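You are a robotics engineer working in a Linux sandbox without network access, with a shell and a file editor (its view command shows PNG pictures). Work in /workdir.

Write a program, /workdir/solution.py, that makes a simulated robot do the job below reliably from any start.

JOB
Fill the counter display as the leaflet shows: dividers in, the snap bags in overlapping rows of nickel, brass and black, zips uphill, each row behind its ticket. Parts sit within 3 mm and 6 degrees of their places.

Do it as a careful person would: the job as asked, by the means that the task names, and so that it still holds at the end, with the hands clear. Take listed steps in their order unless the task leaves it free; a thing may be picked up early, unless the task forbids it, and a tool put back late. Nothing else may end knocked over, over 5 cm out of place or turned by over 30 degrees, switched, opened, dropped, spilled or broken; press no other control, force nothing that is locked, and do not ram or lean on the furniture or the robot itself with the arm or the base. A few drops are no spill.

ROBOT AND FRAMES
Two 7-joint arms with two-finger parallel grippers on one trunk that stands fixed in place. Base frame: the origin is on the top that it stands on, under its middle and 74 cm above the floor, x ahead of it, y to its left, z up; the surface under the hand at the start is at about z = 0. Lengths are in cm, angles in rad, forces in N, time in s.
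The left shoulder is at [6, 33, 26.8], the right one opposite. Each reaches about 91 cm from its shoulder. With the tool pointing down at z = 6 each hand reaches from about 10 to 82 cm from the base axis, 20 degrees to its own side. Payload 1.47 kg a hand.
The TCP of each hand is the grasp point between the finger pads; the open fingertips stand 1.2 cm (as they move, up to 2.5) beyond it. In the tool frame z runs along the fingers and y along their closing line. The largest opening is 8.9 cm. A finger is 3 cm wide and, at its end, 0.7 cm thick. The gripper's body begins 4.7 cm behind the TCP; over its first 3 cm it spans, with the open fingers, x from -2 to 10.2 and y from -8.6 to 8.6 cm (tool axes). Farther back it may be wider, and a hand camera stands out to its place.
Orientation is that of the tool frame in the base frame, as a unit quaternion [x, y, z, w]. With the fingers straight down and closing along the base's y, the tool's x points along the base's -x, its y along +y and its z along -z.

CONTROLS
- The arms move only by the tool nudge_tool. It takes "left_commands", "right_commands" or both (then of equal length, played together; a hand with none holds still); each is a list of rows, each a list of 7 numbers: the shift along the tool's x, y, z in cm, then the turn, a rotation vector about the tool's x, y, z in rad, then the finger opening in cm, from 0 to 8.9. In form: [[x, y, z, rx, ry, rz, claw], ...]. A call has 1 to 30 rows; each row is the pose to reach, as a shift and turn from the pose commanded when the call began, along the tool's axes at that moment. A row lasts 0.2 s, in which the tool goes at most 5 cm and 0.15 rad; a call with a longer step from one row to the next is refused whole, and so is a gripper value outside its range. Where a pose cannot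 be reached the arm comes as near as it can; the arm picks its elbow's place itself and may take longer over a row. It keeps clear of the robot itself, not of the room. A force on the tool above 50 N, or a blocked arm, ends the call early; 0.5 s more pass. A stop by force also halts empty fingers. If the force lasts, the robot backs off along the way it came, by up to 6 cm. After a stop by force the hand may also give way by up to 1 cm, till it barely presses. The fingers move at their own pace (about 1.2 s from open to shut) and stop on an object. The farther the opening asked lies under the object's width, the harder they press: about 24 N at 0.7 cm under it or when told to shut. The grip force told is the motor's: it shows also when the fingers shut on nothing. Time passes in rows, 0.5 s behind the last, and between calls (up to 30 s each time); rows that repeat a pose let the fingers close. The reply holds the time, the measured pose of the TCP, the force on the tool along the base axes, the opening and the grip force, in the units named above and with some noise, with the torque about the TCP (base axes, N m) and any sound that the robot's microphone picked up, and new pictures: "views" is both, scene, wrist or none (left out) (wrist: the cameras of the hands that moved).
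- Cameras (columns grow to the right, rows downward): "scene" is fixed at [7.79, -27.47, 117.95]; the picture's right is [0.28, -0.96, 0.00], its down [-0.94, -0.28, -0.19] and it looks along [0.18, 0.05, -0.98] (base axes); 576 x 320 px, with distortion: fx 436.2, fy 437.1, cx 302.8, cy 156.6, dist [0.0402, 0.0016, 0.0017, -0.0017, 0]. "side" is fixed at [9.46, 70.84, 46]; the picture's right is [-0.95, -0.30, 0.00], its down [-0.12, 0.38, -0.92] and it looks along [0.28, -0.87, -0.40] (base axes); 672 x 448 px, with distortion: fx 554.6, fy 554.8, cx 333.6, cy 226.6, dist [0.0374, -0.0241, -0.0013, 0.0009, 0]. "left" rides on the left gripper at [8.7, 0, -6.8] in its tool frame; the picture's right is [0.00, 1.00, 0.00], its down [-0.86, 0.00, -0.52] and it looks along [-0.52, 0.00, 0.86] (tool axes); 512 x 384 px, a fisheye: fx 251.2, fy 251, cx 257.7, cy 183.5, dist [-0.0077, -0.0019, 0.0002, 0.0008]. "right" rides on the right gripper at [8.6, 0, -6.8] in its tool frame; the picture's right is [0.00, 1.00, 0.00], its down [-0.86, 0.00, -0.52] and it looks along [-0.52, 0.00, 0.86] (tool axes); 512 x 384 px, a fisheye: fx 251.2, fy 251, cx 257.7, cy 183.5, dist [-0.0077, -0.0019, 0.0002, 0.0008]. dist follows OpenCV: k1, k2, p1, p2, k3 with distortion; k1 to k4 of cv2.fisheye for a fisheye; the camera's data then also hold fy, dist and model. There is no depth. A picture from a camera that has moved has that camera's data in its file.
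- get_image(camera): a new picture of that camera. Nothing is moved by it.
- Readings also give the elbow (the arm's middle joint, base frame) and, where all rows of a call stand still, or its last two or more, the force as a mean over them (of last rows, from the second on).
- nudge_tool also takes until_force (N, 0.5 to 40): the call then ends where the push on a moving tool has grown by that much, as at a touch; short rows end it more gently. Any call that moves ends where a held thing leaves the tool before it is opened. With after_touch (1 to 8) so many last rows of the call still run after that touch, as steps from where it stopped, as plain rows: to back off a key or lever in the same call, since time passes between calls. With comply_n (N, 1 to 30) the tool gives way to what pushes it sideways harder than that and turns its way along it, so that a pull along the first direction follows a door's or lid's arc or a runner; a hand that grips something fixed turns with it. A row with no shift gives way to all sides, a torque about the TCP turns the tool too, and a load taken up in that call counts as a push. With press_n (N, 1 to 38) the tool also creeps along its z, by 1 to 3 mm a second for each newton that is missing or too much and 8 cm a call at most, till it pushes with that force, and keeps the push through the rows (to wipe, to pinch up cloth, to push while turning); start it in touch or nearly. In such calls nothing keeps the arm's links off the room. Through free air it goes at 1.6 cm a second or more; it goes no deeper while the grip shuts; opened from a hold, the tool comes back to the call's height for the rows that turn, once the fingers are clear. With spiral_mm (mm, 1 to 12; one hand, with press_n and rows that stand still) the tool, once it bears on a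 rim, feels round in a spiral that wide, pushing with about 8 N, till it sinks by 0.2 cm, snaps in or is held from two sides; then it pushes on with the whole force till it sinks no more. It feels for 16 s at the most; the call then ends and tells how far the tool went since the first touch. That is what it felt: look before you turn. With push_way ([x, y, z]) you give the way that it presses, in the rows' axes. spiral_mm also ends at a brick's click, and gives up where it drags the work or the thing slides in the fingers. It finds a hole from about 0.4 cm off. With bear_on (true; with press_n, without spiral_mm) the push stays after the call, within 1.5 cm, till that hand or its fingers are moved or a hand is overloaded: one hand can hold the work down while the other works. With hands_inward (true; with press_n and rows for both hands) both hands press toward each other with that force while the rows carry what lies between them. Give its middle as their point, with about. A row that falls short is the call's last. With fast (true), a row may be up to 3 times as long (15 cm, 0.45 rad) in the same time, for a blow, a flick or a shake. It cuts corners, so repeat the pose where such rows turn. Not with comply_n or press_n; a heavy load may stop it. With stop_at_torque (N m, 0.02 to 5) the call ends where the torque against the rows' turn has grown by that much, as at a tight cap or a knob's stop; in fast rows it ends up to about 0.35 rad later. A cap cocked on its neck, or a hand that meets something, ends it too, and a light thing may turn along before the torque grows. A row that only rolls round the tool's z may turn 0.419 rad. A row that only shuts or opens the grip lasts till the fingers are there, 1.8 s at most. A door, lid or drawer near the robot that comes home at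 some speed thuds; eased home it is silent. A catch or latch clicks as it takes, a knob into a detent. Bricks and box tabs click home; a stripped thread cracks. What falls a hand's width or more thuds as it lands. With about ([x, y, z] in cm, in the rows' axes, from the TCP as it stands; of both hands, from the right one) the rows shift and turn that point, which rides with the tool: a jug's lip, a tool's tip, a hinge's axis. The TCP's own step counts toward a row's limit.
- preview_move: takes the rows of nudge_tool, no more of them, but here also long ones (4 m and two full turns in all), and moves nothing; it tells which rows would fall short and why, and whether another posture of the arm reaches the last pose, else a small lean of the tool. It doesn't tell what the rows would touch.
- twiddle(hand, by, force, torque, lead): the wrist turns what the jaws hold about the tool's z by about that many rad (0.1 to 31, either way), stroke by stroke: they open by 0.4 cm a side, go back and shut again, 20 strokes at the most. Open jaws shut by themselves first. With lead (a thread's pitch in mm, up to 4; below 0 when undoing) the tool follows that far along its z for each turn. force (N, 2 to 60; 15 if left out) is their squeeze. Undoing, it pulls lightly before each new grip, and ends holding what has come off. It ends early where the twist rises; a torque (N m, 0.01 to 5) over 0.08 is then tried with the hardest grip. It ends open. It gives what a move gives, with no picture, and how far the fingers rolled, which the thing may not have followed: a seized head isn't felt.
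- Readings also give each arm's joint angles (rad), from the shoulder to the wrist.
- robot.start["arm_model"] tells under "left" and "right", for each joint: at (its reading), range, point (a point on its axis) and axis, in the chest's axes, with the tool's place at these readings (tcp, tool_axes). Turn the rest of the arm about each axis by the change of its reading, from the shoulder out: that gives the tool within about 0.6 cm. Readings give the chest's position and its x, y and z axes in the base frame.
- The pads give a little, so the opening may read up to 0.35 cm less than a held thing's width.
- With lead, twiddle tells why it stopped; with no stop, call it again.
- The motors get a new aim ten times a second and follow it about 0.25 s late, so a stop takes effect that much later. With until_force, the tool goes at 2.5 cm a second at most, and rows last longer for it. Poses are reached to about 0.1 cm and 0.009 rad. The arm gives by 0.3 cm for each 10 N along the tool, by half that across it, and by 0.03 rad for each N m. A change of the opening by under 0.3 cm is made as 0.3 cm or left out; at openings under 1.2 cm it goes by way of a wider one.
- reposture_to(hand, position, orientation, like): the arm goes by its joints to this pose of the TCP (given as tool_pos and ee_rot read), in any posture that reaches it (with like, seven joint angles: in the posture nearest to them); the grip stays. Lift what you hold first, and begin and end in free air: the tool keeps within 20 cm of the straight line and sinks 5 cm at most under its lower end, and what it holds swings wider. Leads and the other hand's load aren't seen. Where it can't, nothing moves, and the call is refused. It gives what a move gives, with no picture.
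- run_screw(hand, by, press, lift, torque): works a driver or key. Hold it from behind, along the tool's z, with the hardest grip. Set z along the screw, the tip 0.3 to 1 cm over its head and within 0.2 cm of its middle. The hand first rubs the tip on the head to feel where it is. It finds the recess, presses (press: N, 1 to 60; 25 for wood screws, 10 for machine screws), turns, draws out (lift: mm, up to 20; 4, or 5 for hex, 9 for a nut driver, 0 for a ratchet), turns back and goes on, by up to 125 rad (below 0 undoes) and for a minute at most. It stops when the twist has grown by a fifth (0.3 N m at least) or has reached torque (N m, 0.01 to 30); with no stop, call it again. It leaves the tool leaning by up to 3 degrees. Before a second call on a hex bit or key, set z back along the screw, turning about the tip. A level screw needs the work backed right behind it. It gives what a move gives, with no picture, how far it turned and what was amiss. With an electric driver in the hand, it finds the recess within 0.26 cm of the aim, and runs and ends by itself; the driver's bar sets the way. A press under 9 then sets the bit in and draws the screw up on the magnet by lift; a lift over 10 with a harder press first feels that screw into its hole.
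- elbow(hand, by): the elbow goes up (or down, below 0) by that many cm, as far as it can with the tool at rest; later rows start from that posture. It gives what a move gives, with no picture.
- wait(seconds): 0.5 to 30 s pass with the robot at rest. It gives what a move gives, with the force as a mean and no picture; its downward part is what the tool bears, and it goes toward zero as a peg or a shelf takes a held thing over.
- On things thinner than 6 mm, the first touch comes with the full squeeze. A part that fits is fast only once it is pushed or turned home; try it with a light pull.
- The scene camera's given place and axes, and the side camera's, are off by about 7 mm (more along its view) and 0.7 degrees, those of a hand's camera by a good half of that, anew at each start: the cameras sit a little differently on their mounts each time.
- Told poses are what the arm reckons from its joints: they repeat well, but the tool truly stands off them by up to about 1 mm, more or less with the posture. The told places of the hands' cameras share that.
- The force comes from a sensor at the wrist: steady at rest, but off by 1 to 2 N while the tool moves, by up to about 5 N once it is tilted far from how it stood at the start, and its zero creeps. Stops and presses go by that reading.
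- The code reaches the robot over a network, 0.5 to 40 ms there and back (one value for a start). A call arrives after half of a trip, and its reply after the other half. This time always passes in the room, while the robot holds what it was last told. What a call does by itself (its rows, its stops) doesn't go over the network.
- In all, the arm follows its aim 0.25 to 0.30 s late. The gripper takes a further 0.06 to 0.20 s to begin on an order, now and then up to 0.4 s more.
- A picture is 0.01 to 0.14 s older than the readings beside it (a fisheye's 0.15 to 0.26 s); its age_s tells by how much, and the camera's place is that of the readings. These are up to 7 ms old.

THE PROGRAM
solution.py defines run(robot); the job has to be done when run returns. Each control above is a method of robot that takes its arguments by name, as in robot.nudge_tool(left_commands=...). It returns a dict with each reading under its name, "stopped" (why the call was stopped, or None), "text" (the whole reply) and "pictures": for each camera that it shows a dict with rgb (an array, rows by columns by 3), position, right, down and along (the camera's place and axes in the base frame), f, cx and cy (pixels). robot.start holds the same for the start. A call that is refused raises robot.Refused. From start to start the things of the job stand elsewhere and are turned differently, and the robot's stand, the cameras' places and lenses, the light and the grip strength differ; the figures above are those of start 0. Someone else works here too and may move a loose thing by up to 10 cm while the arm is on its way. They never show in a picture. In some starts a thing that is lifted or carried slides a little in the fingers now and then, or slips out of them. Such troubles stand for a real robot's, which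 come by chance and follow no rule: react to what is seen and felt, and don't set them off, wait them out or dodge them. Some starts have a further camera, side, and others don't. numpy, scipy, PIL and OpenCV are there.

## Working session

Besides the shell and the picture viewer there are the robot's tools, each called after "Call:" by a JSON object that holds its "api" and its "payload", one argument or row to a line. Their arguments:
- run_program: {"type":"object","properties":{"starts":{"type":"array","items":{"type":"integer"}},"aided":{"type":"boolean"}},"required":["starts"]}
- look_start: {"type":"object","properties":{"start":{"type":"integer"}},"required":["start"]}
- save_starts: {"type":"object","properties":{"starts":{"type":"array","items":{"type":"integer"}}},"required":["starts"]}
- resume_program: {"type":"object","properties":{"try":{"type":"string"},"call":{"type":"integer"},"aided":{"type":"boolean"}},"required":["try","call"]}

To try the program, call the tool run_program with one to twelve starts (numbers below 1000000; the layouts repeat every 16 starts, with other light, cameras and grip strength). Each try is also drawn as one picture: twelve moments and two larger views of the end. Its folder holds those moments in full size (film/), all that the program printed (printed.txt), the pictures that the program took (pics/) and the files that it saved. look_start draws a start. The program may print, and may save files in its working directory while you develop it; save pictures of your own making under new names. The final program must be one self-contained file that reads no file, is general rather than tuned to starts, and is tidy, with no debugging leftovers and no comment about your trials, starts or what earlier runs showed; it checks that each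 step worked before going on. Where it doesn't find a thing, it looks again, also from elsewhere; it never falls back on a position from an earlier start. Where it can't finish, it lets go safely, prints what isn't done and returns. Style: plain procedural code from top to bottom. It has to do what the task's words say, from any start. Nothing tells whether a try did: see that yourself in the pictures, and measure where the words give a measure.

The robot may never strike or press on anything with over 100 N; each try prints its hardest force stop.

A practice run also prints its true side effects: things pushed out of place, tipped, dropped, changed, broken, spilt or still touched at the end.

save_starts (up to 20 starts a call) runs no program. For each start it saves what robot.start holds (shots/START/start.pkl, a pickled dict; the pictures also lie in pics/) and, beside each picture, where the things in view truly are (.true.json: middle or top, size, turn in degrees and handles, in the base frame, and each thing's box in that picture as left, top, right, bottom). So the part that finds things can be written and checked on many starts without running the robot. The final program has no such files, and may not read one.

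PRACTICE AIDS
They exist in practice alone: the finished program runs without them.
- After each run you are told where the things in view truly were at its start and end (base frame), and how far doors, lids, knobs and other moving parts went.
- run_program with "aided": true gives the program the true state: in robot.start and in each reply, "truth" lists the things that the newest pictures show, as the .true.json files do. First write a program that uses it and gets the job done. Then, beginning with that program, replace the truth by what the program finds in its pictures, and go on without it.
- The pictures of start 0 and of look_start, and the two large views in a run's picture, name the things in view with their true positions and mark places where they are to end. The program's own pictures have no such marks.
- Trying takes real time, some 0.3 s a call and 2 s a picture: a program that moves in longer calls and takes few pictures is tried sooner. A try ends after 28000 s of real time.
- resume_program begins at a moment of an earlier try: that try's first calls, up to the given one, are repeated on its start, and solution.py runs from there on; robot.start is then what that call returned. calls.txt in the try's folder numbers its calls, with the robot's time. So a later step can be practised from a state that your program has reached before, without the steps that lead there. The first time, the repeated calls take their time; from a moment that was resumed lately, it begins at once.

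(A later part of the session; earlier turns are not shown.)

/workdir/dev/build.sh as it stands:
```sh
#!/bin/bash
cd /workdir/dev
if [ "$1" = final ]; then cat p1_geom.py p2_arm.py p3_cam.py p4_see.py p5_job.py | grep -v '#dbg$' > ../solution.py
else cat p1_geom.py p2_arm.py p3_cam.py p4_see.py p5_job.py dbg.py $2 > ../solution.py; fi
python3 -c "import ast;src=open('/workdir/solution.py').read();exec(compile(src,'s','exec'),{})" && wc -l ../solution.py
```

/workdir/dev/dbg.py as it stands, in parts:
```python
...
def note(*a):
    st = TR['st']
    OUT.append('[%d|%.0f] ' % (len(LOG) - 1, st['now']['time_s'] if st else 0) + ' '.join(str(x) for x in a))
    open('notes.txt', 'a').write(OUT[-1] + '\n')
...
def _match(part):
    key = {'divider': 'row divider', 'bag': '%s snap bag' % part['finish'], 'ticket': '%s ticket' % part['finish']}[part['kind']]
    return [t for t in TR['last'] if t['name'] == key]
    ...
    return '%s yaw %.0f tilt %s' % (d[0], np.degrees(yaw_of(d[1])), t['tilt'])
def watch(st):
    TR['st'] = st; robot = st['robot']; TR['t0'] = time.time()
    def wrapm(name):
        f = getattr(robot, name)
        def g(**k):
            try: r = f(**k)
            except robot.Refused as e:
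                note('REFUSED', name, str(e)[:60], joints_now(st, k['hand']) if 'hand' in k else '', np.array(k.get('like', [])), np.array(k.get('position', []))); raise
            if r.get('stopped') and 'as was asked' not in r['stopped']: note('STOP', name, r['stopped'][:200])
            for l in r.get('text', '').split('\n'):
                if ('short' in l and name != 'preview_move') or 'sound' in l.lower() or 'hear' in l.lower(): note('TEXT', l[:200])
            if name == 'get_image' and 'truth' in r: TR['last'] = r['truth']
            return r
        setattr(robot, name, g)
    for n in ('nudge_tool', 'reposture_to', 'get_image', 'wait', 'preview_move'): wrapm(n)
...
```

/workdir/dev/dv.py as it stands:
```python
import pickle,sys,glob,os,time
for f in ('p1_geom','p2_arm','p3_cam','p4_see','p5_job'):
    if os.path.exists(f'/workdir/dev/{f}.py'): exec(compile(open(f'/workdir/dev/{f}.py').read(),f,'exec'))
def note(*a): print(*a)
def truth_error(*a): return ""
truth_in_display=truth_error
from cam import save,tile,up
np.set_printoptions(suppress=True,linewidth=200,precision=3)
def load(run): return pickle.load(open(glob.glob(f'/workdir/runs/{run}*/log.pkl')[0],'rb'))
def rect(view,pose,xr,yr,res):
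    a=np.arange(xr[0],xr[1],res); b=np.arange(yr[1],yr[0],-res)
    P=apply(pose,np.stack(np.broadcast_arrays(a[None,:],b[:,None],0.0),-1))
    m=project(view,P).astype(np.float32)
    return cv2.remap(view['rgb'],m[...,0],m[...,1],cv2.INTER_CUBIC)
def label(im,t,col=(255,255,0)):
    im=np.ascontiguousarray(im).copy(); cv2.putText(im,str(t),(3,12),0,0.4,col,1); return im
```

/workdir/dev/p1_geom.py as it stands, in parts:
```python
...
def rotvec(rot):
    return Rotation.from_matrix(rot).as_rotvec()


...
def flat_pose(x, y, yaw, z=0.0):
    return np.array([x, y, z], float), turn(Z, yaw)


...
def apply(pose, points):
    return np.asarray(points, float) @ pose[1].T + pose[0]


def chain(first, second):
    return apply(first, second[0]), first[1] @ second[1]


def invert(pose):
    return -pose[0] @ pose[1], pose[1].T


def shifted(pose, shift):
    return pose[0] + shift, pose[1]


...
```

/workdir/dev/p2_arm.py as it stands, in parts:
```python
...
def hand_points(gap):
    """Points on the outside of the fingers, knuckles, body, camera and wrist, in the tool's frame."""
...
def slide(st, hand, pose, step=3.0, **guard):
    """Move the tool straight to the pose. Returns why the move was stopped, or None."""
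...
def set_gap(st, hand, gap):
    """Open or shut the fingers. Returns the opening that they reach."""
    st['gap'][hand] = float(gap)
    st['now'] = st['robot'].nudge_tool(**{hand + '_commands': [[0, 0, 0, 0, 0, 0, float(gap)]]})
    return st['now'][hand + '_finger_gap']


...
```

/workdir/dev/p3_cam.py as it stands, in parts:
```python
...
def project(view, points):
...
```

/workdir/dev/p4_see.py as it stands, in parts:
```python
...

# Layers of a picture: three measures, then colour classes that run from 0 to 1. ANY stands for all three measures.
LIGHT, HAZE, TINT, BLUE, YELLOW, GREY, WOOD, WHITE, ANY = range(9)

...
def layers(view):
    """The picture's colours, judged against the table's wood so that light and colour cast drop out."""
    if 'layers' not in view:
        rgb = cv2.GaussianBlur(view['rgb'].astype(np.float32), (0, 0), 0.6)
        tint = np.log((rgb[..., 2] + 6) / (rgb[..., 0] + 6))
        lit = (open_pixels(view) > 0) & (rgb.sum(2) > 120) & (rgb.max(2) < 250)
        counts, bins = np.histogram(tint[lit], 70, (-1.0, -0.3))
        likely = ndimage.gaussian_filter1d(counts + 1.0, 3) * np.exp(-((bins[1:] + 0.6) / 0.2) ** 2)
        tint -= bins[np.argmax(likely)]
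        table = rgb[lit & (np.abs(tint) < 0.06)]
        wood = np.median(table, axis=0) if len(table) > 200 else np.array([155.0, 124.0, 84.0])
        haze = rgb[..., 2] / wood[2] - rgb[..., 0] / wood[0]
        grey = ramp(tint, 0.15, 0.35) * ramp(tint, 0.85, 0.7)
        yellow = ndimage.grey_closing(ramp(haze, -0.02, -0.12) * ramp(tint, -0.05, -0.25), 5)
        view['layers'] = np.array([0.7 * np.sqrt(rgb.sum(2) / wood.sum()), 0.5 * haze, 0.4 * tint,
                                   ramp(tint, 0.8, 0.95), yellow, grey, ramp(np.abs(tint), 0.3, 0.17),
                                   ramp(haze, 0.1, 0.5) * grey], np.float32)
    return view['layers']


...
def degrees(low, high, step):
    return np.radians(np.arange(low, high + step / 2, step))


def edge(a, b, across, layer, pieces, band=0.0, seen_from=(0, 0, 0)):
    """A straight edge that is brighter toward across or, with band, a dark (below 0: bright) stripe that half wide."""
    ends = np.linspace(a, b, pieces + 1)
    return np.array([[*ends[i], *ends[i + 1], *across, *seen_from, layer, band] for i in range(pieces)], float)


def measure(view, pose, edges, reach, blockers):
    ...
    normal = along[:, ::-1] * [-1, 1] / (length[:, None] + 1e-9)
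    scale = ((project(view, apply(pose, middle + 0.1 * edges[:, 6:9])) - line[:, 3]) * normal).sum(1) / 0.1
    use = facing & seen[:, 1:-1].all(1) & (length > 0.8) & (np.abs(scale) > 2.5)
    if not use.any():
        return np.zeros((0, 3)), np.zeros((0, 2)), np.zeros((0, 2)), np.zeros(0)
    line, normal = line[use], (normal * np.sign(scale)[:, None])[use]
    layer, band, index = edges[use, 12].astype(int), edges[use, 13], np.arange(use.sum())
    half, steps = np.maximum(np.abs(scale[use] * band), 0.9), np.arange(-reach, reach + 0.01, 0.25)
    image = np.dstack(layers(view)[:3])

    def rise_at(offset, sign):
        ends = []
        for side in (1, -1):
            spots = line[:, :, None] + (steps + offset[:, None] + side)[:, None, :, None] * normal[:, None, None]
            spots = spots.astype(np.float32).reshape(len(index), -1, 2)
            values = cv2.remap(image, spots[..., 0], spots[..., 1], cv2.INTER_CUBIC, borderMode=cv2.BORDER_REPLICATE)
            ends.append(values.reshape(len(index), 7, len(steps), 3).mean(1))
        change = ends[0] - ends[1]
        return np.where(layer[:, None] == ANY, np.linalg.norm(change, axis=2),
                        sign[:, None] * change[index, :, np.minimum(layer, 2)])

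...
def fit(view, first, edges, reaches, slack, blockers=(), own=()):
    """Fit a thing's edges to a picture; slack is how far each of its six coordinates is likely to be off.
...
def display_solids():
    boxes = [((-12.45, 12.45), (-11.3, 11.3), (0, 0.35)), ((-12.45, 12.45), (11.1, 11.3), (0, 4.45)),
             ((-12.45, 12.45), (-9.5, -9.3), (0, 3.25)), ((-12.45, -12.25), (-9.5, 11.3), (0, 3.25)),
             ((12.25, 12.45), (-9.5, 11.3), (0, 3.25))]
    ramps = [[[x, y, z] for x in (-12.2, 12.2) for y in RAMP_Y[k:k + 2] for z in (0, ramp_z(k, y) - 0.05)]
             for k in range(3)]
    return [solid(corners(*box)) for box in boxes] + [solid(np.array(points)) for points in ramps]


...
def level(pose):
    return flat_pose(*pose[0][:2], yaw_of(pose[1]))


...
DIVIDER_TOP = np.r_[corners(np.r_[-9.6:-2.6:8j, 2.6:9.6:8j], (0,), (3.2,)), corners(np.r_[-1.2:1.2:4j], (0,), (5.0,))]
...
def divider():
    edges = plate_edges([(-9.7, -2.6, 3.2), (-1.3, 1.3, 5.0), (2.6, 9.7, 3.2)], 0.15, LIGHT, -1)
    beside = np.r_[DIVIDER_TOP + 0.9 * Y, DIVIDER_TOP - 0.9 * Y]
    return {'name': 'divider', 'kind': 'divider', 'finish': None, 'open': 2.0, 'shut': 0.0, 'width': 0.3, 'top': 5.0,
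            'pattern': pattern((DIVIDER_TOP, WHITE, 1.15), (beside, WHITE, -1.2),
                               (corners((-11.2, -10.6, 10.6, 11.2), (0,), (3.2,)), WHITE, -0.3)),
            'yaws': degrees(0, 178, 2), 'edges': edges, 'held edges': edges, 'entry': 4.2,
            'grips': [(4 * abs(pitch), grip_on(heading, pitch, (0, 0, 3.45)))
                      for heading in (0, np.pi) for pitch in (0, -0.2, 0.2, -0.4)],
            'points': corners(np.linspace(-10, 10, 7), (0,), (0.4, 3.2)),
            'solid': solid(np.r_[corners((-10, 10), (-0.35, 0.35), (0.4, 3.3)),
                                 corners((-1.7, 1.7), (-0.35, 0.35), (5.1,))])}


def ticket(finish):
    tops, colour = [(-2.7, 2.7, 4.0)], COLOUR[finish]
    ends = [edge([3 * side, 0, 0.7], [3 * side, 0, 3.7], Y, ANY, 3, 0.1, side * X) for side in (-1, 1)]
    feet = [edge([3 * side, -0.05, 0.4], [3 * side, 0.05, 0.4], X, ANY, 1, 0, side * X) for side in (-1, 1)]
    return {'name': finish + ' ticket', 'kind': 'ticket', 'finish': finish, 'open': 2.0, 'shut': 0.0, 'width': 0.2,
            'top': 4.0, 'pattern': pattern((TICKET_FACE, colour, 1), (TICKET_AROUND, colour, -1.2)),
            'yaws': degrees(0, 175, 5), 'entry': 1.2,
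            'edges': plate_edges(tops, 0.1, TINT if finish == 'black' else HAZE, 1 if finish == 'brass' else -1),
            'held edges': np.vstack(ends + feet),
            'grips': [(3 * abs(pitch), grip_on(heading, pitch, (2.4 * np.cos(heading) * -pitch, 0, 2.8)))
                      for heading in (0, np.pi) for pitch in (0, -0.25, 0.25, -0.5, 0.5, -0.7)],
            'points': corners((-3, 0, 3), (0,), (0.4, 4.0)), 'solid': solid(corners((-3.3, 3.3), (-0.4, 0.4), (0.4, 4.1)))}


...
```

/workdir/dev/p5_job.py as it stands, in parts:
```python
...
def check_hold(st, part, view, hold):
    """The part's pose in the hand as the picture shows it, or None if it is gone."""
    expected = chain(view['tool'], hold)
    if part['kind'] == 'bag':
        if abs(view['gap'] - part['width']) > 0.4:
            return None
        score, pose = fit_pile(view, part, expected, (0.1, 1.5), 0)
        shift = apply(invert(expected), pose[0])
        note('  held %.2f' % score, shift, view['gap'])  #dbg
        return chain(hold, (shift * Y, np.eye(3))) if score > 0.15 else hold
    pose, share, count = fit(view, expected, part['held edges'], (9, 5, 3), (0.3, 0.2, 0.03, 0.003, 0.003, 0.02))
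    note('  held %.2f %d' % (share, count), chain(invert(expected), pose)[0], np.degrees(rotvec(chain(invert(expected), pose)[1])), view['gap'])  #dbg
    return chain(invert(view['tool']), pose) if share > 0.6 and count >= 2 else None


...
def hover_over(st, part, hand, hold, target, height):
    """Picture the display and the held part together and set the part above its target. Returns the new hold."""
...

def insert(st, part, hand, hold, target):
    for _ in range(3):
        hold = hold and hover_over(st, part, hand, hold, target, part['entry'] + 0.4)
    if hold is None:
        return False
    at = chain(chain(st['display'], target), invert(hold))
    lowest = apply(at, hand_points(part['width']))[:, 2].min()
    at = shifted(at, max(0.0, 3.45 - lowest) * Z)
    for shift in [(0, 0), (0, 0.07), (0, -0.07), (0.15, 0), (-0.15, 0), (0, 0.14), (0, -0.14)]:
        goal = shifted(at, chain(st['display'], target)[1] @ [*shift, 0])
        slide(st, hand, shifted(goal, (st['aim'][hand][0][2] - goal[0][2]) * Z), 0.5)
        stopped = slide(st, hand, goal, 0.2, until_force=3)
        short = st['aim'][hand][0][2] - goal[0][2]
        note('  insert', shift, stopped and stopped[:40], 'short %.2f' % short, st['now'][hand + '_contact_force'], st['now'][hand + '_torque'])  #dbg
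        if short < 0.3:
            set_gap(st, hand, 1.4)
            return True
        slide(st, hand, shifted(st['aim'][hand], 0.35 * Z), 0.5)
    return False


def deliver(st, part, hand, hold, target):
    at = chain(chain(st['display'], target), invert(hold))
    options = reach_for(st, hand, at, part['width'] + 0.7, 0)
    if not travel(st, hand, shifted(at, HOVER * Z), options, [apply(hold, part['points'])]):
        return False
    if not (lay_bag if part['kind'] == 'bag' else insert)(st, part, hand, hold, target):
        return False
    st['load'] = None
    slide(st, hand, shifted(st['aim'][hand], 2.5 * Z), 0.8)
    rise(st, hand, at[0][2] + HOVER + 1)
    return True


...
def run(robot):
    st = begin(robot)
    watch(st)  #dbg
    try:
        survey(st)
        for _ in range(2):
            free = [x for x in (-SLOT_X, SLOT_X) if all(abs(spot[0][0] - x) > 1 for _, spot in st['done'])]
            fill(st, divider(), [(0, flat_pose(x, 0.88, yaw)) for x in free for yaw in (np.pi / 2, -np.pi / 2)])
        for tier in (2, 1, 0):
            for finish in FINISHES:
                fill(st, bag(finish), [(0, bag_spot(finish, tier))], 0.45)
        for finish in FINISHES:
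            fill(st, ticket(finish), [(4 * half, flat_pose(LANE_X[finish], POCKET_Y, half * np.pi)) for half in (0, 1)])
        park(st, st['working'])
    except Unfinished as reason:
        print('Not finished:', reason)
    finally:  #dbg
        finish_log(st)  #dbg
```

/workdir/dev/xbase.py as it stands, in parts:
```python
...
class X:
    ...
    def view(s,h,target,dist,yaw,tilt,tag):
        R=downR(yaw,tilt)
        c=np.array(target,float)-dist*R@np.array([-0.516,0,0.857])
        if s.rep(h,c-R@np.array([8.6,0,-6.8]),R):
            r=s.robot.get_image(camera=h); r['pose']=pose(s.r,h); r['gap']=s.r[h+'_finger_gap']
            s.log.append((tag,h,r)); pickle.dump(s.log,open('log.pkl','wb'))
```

View /workdir/v/a3.png

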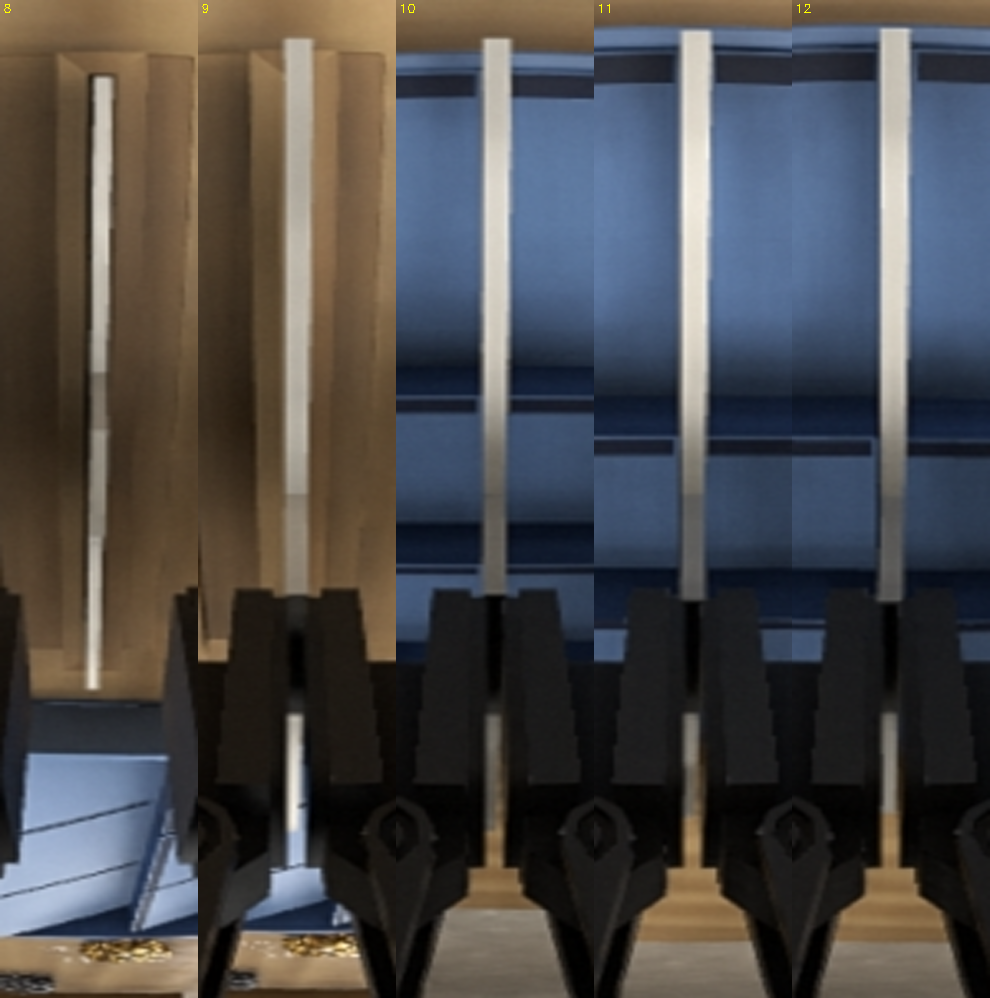

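```bash
cd /workdir/dev; cat > a4.py <<'E'
exec(open('dv.py').read())
L=load('011')
S=pickle.load(open('../runs/011_start9/st.pkl','rb'))
part=divider(); grip=part['grips'][0][1]
for i in (9,10,11,12):
    v=L[i]['view']
    for dz in (0,-1.3):
        P=shifted(chain(v['tool'],invert(grip)),dz*Z)
        print(i,dz,project(v,apply(P,[[-10,0,3.2],[-2.3,0,3.2],[-1.6,0,5],[10,0,3.2]])).ravel())
    lay=layers(v)[LIGHT]
    prof=np.array([lay[r,259:265].mean() for r in range(384)])
    d=np.diff(prof)
    print('  near',np.round(d[8:20],3)); print('  tab',np.round(d[184:197],3))
    prof=np.array([lay[r,260:263].mean() for r in range(384)]); d=np.diff(prof)
    print('  far',np.round(d[308:324],3))
E
python3 a4.py
```

```text
9 0 [261.966  10.051 260.624 207.323 260.669 249.141 259.05  333.103]
9 -1.3 [261.57   14.995 260.488 190.92  260.538 227.383 259.078 319.204]
  near [-0.004 -0.002  0.     0.003  0.011  0.059  0.091  0.028  0.002  0.     0.001  0.001]
  tab [-0.002 -0.004 -0.004 -0.004 -0.018 -0.038 -0.012  0.004  0.004  0.002  0.005  0.006  0.004]
  far [-0.017 -0.002  0.029  0.01   0.001 -0.002 -0.    -0.002 -0.008 -0.012 -0.021 -0.021 -0.006  0.001  0.002  0.   ]
10 0 [261.966  10.051 260.624 207.323 260.669 249.141 259.05  333.103]
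10 -1.3 [261.57   14.994 260.488 190.919 260.538 227.382 259.077 319.203]
  near [-0.008 -0.007 -0.008 -0.01   0.013  0.094  0.134  0.035 -0.    -0.002 -0.001 -0.001]
  tab [-0.003 -0.003 -0.007 -0.006 -0.009 -0.013  0.002  0.005  0.002 -0.     0.002  0.002  0.002]
  far [ 0.006  0.007  0.    -0.004 -0.001  0.006  0.016  0.011  0.002  0.008  0.028  0.026 -0.004 -0.016 -0.013 -0.01 ]
11 0 [261.966  10.051 260.624 207.323 260.669 249.141 259.05  333.103]
11 -1.3 [261.644  15.038 260.547 190.951 260.603 227.414 259.112 319.213]
  near [0.006 0.04  0.114 0.105 0.023 0.001 0.001 0.003 0.001 0.    0.    0.   ]
  tab [-0.004 -0.005 -0.005 -0.005 -0.011 -0.02  -0.01  -0.002  0.001  0.001 -0.    -0.     0.001]
  far [ 0.007  0.003 -0.001  0.006  0.02   0.023  0.008 -0.001  0.006  0.006  0.002  0.002  0.009  0.013  0.009  0.002]
12 0 [261.966  10.051 260.624 207.323 260.669 249.141 259.05  333.103]
12 -1.3 [261.74   14.909 260.623 190.857 260.687 227.321 259.157 319.184]
  near [ 0.02   0.104  0.133  0.022 -0.004  0.     0.002  0.     0.     0.001  0.001 -0.   ]
  tab [-0.006 -0.007 -0.004 -0.003 -0.006 -0.011 -0.015 -0.008 -0.002  0.    -0.002 -0.     0.002]
  far [ 0.001  0.001 -0.006 -0.014 -0.02  -0.005  0.003 -0.     0.003  0.006  0.002 -0.001  0.004  0.013  0.014  0.004]
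```

```bash
cd /workdir/dev; cat > a5.py <<'E'
exec(open('dv.py').read())
L=load('011')
S=pickle.load(open('../runs/011_start9/st.pkl','rb'))
part=divider(); grip=part['grips'][0][1]
for i,dz in ((8,-7.5),(9,-1.38),(10,-1.38),(11,-1.3)):
    v=L[i]['view']
    P=shifted(chain(v['tool'],invert(grip)),dz*Z)
    out=[]
    for gam in (1,2.2):
      img=(v['rgb'].astype(np.float32)/255)[...,0]**gam
      ws=[]
      for x0 in np.arange(-9.5,-3,1.1):
        ys=np.arange(-0.6,0.6,0.01)
        pts=apply(P,np.stack(np.broadcast_arrays(np.linspace(x0,x0+1,12)[:,None],ys[None,:],3.2),-1))
        m=project(v,pts).astype(np.float32)
        pr=cv2.remap(img,m[...,0],m[...,1],cv2.INTER_CUBIC).mean(0)
        g=ndimage.gaussian_filter1d(pr,2,order=1)
        a,b=np.argmax(g),np.argmin(g)
        def cen(k,s):
            w=np.maximum(s*g[k-6:k+7]-0.3*s*g[k],0); return (w*ys[k-6:k+7]).sum()/w.sum()
        ws.append(cen(b,-1)-cen(a,1))
      print(i,gam,np.array(ws),np.mean(ws))
E
python3 a5.py
```

```text
8 1 [0.321 0.351 0.328 0.323 0.33  0.317] 0.32839493881217324
8 2.2 [0.296 0.332 0.31  0.312 0.318 0.292] 0.31000540901591095
9 1 [0.31  0.3   0.311 0.317 0.303 0.309] 0.30848781789359525
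9 2.2 [0.306 0.293 0.302 0.304 0.289 0.295] 0.2982316511491162
10 1 [0.315 0.309 0.31  0.327 0.324 0.309] 0.3158047093890218
10 2.2 [0.3   0.293 0.294 0.302 0.287 0.291] 0.2945011478016871
11 1 [0.335 0.337 0.329 0.328 0.342 0.322] 0.3324106026236819
11 2.2 [0.316 0.32  0.309 0.308 0.311 0.293] 0.3093623249703589
```

```bash
cd /workdir/dev; python3 - <<'E'
import re
s=open('p4_see.py').read()
s=s.replace("""# Layers of a picture: three measures, then colour classes that run from 0 to 1. ANY stands for all three measures.
LIGHT, HAZE, TINT, BLUE, YELLOW, GREY, WOOD, WHITE, ANY = range(9)""","""# Layers of a picture: four measures, then colour classes that run from 0 to 1. ANY stands for the first three.
LIGHT, HAZE, TINT, GLARE, BLUE, YELLOW, GREY, WOOD, WHITE, ANY = range(10)""")
s=s.replace("""        view['layers'] = np.array([0.7 * np.sqrt(rgb.sum(2) / wood.sum()), 0.5 * haze, 0.4 * tint,
""","""        glare = cv2.GaussianBlur((view['rgb'][..., 0] / wood[0]) ** 2.2, (0, 0), 0.6)
        view['layers'] = np.array([0.7 * np.sqrt(rgb.sum(2) / wood.sum()), 0.5 * haze, 0.4 * tint, 0.3 * glare,
""")
s=s.replace("image = np.dstack(layers(view)[:3])","image = np.dstack(layers(view)[:4])")
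s=s.replace("len(steps), 3).mean(1))","len(steps), 4).mean(1))")
s=s.replace("np.linalg.norm(change, axis=2)","np.linalg.norm(change[..., :3], axis=2)").replace("np.minimum(layer, 2)","np.minimum(layer, 3)")
s=s.replace("((-12.45, 12.45), (-9.5, -9.3), (0, 3.25))","((-12.45, 12.45), (-9.5, -9.3), (0, 2.6))")
s=s.replace("""    beside = np.r_[DIVIDER_TOP + 0.9 * Y, DIVIDER_TOP - 0.9 * Y]
""","""    sides = [edge([3 * end, 0.15 * side, 3.2], [9.7 * end, 0.15 * side, 3.2], -side * Y, GLARE, 10, 0, end * X)
             for end in (-1, 1) for side in (-1, 1)]
    ends = [edge([10 * end, -0.08, 3.2], [10 * end, 0.08, 3.2], -end * X, GLARE, 1) for end in (-1, 1)]
    beside = np.r_[DIVIDER_TOP + 0.9 * Y, DIVIDER_TOP - 0.9 * Y]
""")
s=s.replace("'edges': edges, 'held edges': edges, 'entry': 4.2,","'edges': edges, 'held edges': np.vstack(sides + ends), 'entry': 4.2,")
open('p4_see.py','w').write(s)
E
cat > a6.py <<'E'
exec(open('dv.py').read())
L=load('011')
part=divider(); grip=part['grips'][0][1]
E=part['held edges'].copy(); E[:,9:12]=0
for i in (9,10,11,12):
    v=L[i]['view']; v.pop('layers',None)
    ex=chain(v['tool'],invert(grip))
    pose,share,count=fit(v,ex,E,(9,5,3,2),(0.4,0.1,2.0,0.003,0.003,0.02))
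    d=chain(invert(ex),pose); print(i,share,count,d[0],np.degrees(rotvec(d[1])))
E
python3 a6.py
```

```text
9 1.0 21 [-0.022  0.037 -1.27 ] [-0.006 -0.     0.091]
10 1.0 21 [-0.044  0.04  -1.433] [-0.007 -0.     0.075]
11 1.0 21 [-0.083  0.043 -0.843] [-0.007  0.004  0.095]
12 1.0 21 [-0.08   0.069 -0.596] [-0.011  0.001  0.226]
```

```bash
cd /workdir/dev; python3 - <<'E'
s=open('p4_see.py').read()
s=s.replace("-side * Y, GLARE, 10, 0, end * X)","-side * Y, GLARE, 10)")
s=s.replace("'held edges': np.vstack(sides + ends), 'entry': 4.2,","'held edges': np.vstack(sides + ends),\n            'way in': ((-0.2, 4.7), (-0.2, 3.0), (0.08, 3.0), (0.03, 0)),")
s=s.replace("'yaws': degrees(0, 175, 5), 'entry': 1.2,","'yaws': degrees(0, 175, 5), 'way in': ((0, 1.7), (0, 0)),")
open('p4_see.py','w').write(s)
s=open('p5_job.py').read()
s=s.replace("(9, 5, 3), (0.3, 0.2, 0.03, 0.003, 0.003, 0.02))","(9, 5, 3, 2), (0.4, 0.1, 2.0, 0.003, 0.003, 0.02))")
s=s.replace("""np.degrees(rotvec(chain(invert(expected), pose)[1])), view['gap'])  #dbg""","""np.degrees(rotvec(chain(invert(expected), pose)[1])), view['gap'], 'TRUE', truth_held(part, expected))  #dbg""")
s=s.replace("""shift, view['gap'])  #dbg""","""shift, view['gap'], 'TRUE', truth_held(part, expected))  #dbg""")
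a=s.index("def insert("); b=s.index("def deliver(")
s=s[:a]+'''def insert(st, part, hand, hold, target):
    for shift in [(0, 0), (0, 0), (0, 0.08), (0, -0.08), (0.15, 0), (-0.15, 0)]:
        for extra in (0.8, 0):
            hold = hold and hover_over(st, part, hand, hold, target, part['way in'][0][1] + extra)
        if hold is None:
            return False
        seat = chain(level(chain(st['display'], target)), ([*shift, 0], np.eye(3)))
        at = chain((seat[0] + apply(st['display'], target[0])[2] * Z, seat[1]), invert(hold))
        least = 3.45 - apply(at, hand_points(part['width']))[:, 2].min()
        for back, height in part['way in']:
            goal = shifted(at, st['display'][1] @ [0, back, max(height, least)])
            stopped = slide(st, hand, goal, 0.25, until_force=3)
            short = st['aim'][hand][0][2] - goal[0][2]
            note('  insert', shift, back, height, stopped and stopped[:40], 'short %.2f' % short, st['now'][hand + '_contact_force'], st['now'][hand + '_torque'])  #dbg
            if short > 0.35:
                break
        else:
            set_gap(st, hand, 1.4)
            return True
        slide(st, hand, shifted(at, (part['way in'][0][1] + 0.8) * Z), 0.5)
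    return False


'''+s[b:]
s=s.replace("flat_pose(x, 0.88, yaw)","flat_pose(x, 0.9, yaw)")
open('p5_job.py','w').write(s)
s=open('dbg.py').read()
s=s.replace("def watch(st):","""def truth_held(part, expected):
    T = _match(part)
    if not T: return ''
    mid = apply(expected, {'divider': [0, 0, 2.7], 'ticket': [0, 0, 2.2], 'bag': [0, 1.0, 0.9]}[part['kind']])
    t = min(T, key=lambda t: np.linalg.norm(np.array(t['centre']) - mid))
    return '%s tilt %s' % ((np.array(t['centre']) - mid) @ expected[1], t['tilt'])
def watch(st):""")
open('dbg.py','w').write(s)
s=open('dv.py').read()
s=s.replace("truth_in_display=truth_error","truth_in_display=truth_held=truth_error")
open('dv.py','w').write(s)
E
./build.sh dev
```

```text
1261 ../solution.py
```

Call:
{"api": "run_program", "payload": {
  "starts": [9,1,4],
  "aided": true
}}

```text
start 9: the program ran to its end; ended at 203 s after 161 calls; force stops 0; side effects: cd black0 is still touched; picture: runs/012_start9/film.png
truly, at the start (base frame, cm): counter display middle [33.8, -19.4, 2.3], turned -88.0 degrees; nickel snap bag middle [11.8, -4.8, 0.9], turned -49.0 degrees; nickel snap bag middle [49.4, 8.8, 0.9], turned -73.0 degrees; nickel snap bag middle [20.6, -57.8, 0.9], turned -113.0 degrees; brass snap bag middle [15.1, 17.6, 0.9], turned -49.0 degrees; brass snap bag middle [35.6, 4.7, 0.9], turned -67.0 degrees; brass snap bag middle [23.1, -39.5, 0.9], turned -99.0 degrees; black snap bag middle [19.9, 5.5, 0.9], turned -103.0 degrees; black snap bag middle [43.0, 18.4, 0.9], turned -89.0 degrees; black snap bag middle [17.5, -48.1, 0.9], turned -101.0 degrees; row divider middle [40.9, -45.8, 2.7], turned 4.0 degrees; row divider middle [44.5, -45.5, 2.7], turned 4.0 degrees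; nickel ticket middle [34.0, -55.1, 2.2], turned -86.0 degrees; brass ticket middle [33.1, -39.6, 2.2], turned -86.0 degrees; black ticket middle [33.5, -47.3, 2.2], turned -86.0 degrees; counter display leaflet middle [60.5, -28.1, 13.3], turned -87.0 degrees
truly, at the end (base frame, cm): counter display middle [33.8, -19.4, 2.3], turned -88.0 degrees; nickel snap bag middle [11.8, -4.8, 0.9], turned -49.0 degrees; nickel snap bag middle [40.0, -10.9, 3.2], turned -88.0 degrees; nickel snap bag middle [20.6, -57.8, 0.9], turned -113.0 degrees; brass snap bag middle [15.1, 17.6, 0.9], turned -49.0 degrees; brass snap bag middle [35.6, 4.7, 0.9], turned -67.0 degrees; brass snap bag middle [40.3, -19.1, 3.2], turned -88.0 degrees; black snap bag middle [29.1, -7.6, 20.1], turned -100.0 degrees; black snap bag middle [43.0, 18.4, 0.9], turned -89.0 degrees; black snap bag middle [17.5, -48.1, 0.9], turned -101.0 degrees; row divider middle [34.5, -15.3, 2.9], turned 92.0 degrees; row divider middle [34.9, -23.5, 2.9], turned 92.0 degrees; nickel ticket middle [34.0, -55.1, 2.2], turned -86.0 degrees; brass ticket middle [33.1, -39.6, 2.2], turned -86.0 degrees; black ticket middle [33.5, -47.3, 2.2], turned -86.0 degrees; pivot pin middle [38.0, 78.0, 3.2], turned -90.0 degrees
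Not finished: not delivered
real 378 s, 32 pictures, 4 done

start 1: the program ran to its end; ended at 576 s after 472 calls; force stops 0; side effects: cd brass2 is still touched; picture: runs/012_start1/film.png
truly, at the start (base frame, cm): counter display middle [35.8, -19.7, 2.3], turned 19.0 degrees; nickel snap bag middle [19.0, 0.8, 0.9], turned -96.0 degrees; nickel snap bag middle [37.6, 8.6, 0.9], turned -88.0 degrees; nickel snap bag middle [18.9, -56.4, 0.9], turned -98.0 degrees; brass snap bag middle [16.8, 17.5, 0.9], turned -92.0 degrees; brass snap bag middle [40.4, 0.0, 0.9], turned -85.0 degrees; brass snap bag middle [22.0, -40.8, 0.9], turned -88.0 degrees; black snap bag middle [21.9, 10.2, 0.9], turned -87.0 degrees; black snap bag middle [36.7, 17.9, 0.9], turned -17.0 degrees; black snap bag middle [21.9, -47.7, 0.9], turned -91.0 degrees; row divider middle [45.9, -50.6, 2.7], turned -3.0 degrees; row divider middle [49.5, -50.8, 2.7], turned -3.0 degrees; nickel ticket middle [34.8, -56.0, 2.2], turned -84.0 degrees; brass ticket middle [33.0, -40.5, 2.2], turned -84.0 degrees; black ticket middle [33.9, -48.3, 2.2], turned -84.0 degrees; counter display leaflet middle [66.0, -19.9, 13.3], turned -86.0 degrees
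truly, at the end (base frame, cm): counter display middle [35.6, -19.7, 2.3], turned 19.0 degrees; nickel snap bag middle [27.7, -21.7, 3.2], turned 19.0 degrees; nickel snap bag middle [29.6, -27.1, 3.2], turned 19.0 degrees; nickel snap bag middle [25.8, -16.2, 3.2], turned 19.0 degrees; brass snap bag middle [35.4, -19.0, 3.2], turned 19.0 degrees; brass snap bag middle [33.4, -13.5, 3.2], turned 19.0 degrees; brass snap bag middle [23.8, -41.7, 8.7], turned -89.0 degrees; black snap bag middle [43.1, -16.3, 3.2], turned 19.0 degrees; black snap bag middle [36.7, 17.9, 0.9], turned -17.0 degrees; black snap bag middle [41.2, -10.8, 3.2], turned 19.0 degrees; row divider middle [39.2, -17.4, 3.8], turned 19.0 degrees; row divider middle [31.5, -20.1, 3.5], turned 19.0 degrees; nickel ticket middle [34.8, -56.0, 2.2], turned -84.0 degrees; brass ticket middle [33.0, -40.5, 2.2], turned -84.0 degrees; black ticket middle [33.9, -48.3, 2.2], turned -84.0 degrees; ticket rest middle [33.9, -48.3, 0.8], turned -84.0 degrees
Not finished: not delivered
real 1125 s, 89 pictures, 9 done

start 4: the program ran to its end; ended at 192 s after 155 calls; force stops 0; side effects: none; picture: runs/012_start4/film.png
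truly, at the start (base frame, cm): counter display middle [27.5, -19.5, 2.3], turned 180.0 degrees; nickel snap bag middle [20.0, -1.9, 0.9], turned -87.0 degrees; nickel snap bag middle [37.9, 9.6, 0.9], turned -96.0 degrees; nickel snap bag middle [20.9, -57.5, 0.9], turned -82.0 degrees; brass snap bag middle [20.7, 20.1, 0.9], turned -74.0 degrees; brass snap bag middle [37.8, -2.3, 0.9], turned -75.0 degrees; brass snap bag middle [21.0, -37.5, 0.9], turned -63.0 degrees; black snap bag middle [13.1, 6.0, 0.9], turned -97.0 degrees; black snap bag middle [44.6, 19.2, 0.9], turned -77.0 degrees; black snap bag middle [17.5, -46.4, 0.9], turned -91.0 degrees; row divider middle [41.0, -46.3, 2.7], turned 11.0 degrees; row divider middle [44.6, -45.7, 2.7], turned 11.0 degrees; nickel ticket middle [32.6, -54.9, 2.2], turned -91.0 degrees; brass ticket middle [32.8, -39.3, 2.2], turned -91.0 degrees; black ticket middle [32.7, -47.1, 2.2], turned -91.0 degrees; counter display leaflet middle [61.8, -17.5, 13.3], turned -85.0 degrees
truly, at the end (base frame, cm): counter display middle [27.5, -19.5, 2.3], turned 180.0 degrees; nickel snap bag middle [35.6, -26.1, 3.2], turned 180.0 degrees; nickel snap bag middle [37.9, 9.6, 0.9], turned -96.0 degrees; nickel snap bag middle [20.9, -57.5, 0.9], turned -82.0 degrees; brass snap bag middle [20.7, 20.1, 0.9], turned -74.0 degrees; brass snap bag middle [37.8, -4.7, 0.9], turned -87.0 degrees; brass snap bag middle [21.0, -37.5, 0.9], turned -63.0 degrees; black snap bag middle [13.1, 6.0, 0.9], turned -97.0 degrees; black snap bag middle [44.6, 19.2, 0.9], turned -77.0 degrees; black snap bag middle [17.5, -46.4, 0.9], turned -91.0 degrees; row divider middle [23.4, -20.3, 2.9], turned 179.0 degrees; row divider middle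 [31.6, -20.4, 2.9], turned 0.0 degrees; nickel ticket middle [32.6, -54.9, 2.2], turned -91.0 degrees; brass ticket middle [32.8, -39.3, 2.2], turned -91.0 degrees; black ticket middle [32.7, -47.1, 2.2], turned -91.0 degrees; ticket rest middle [32.7, -47.1, 0.8], turned -91.0 degrees
Not finished: not delivered
real 359 s, 31 pictures, 3 done
```

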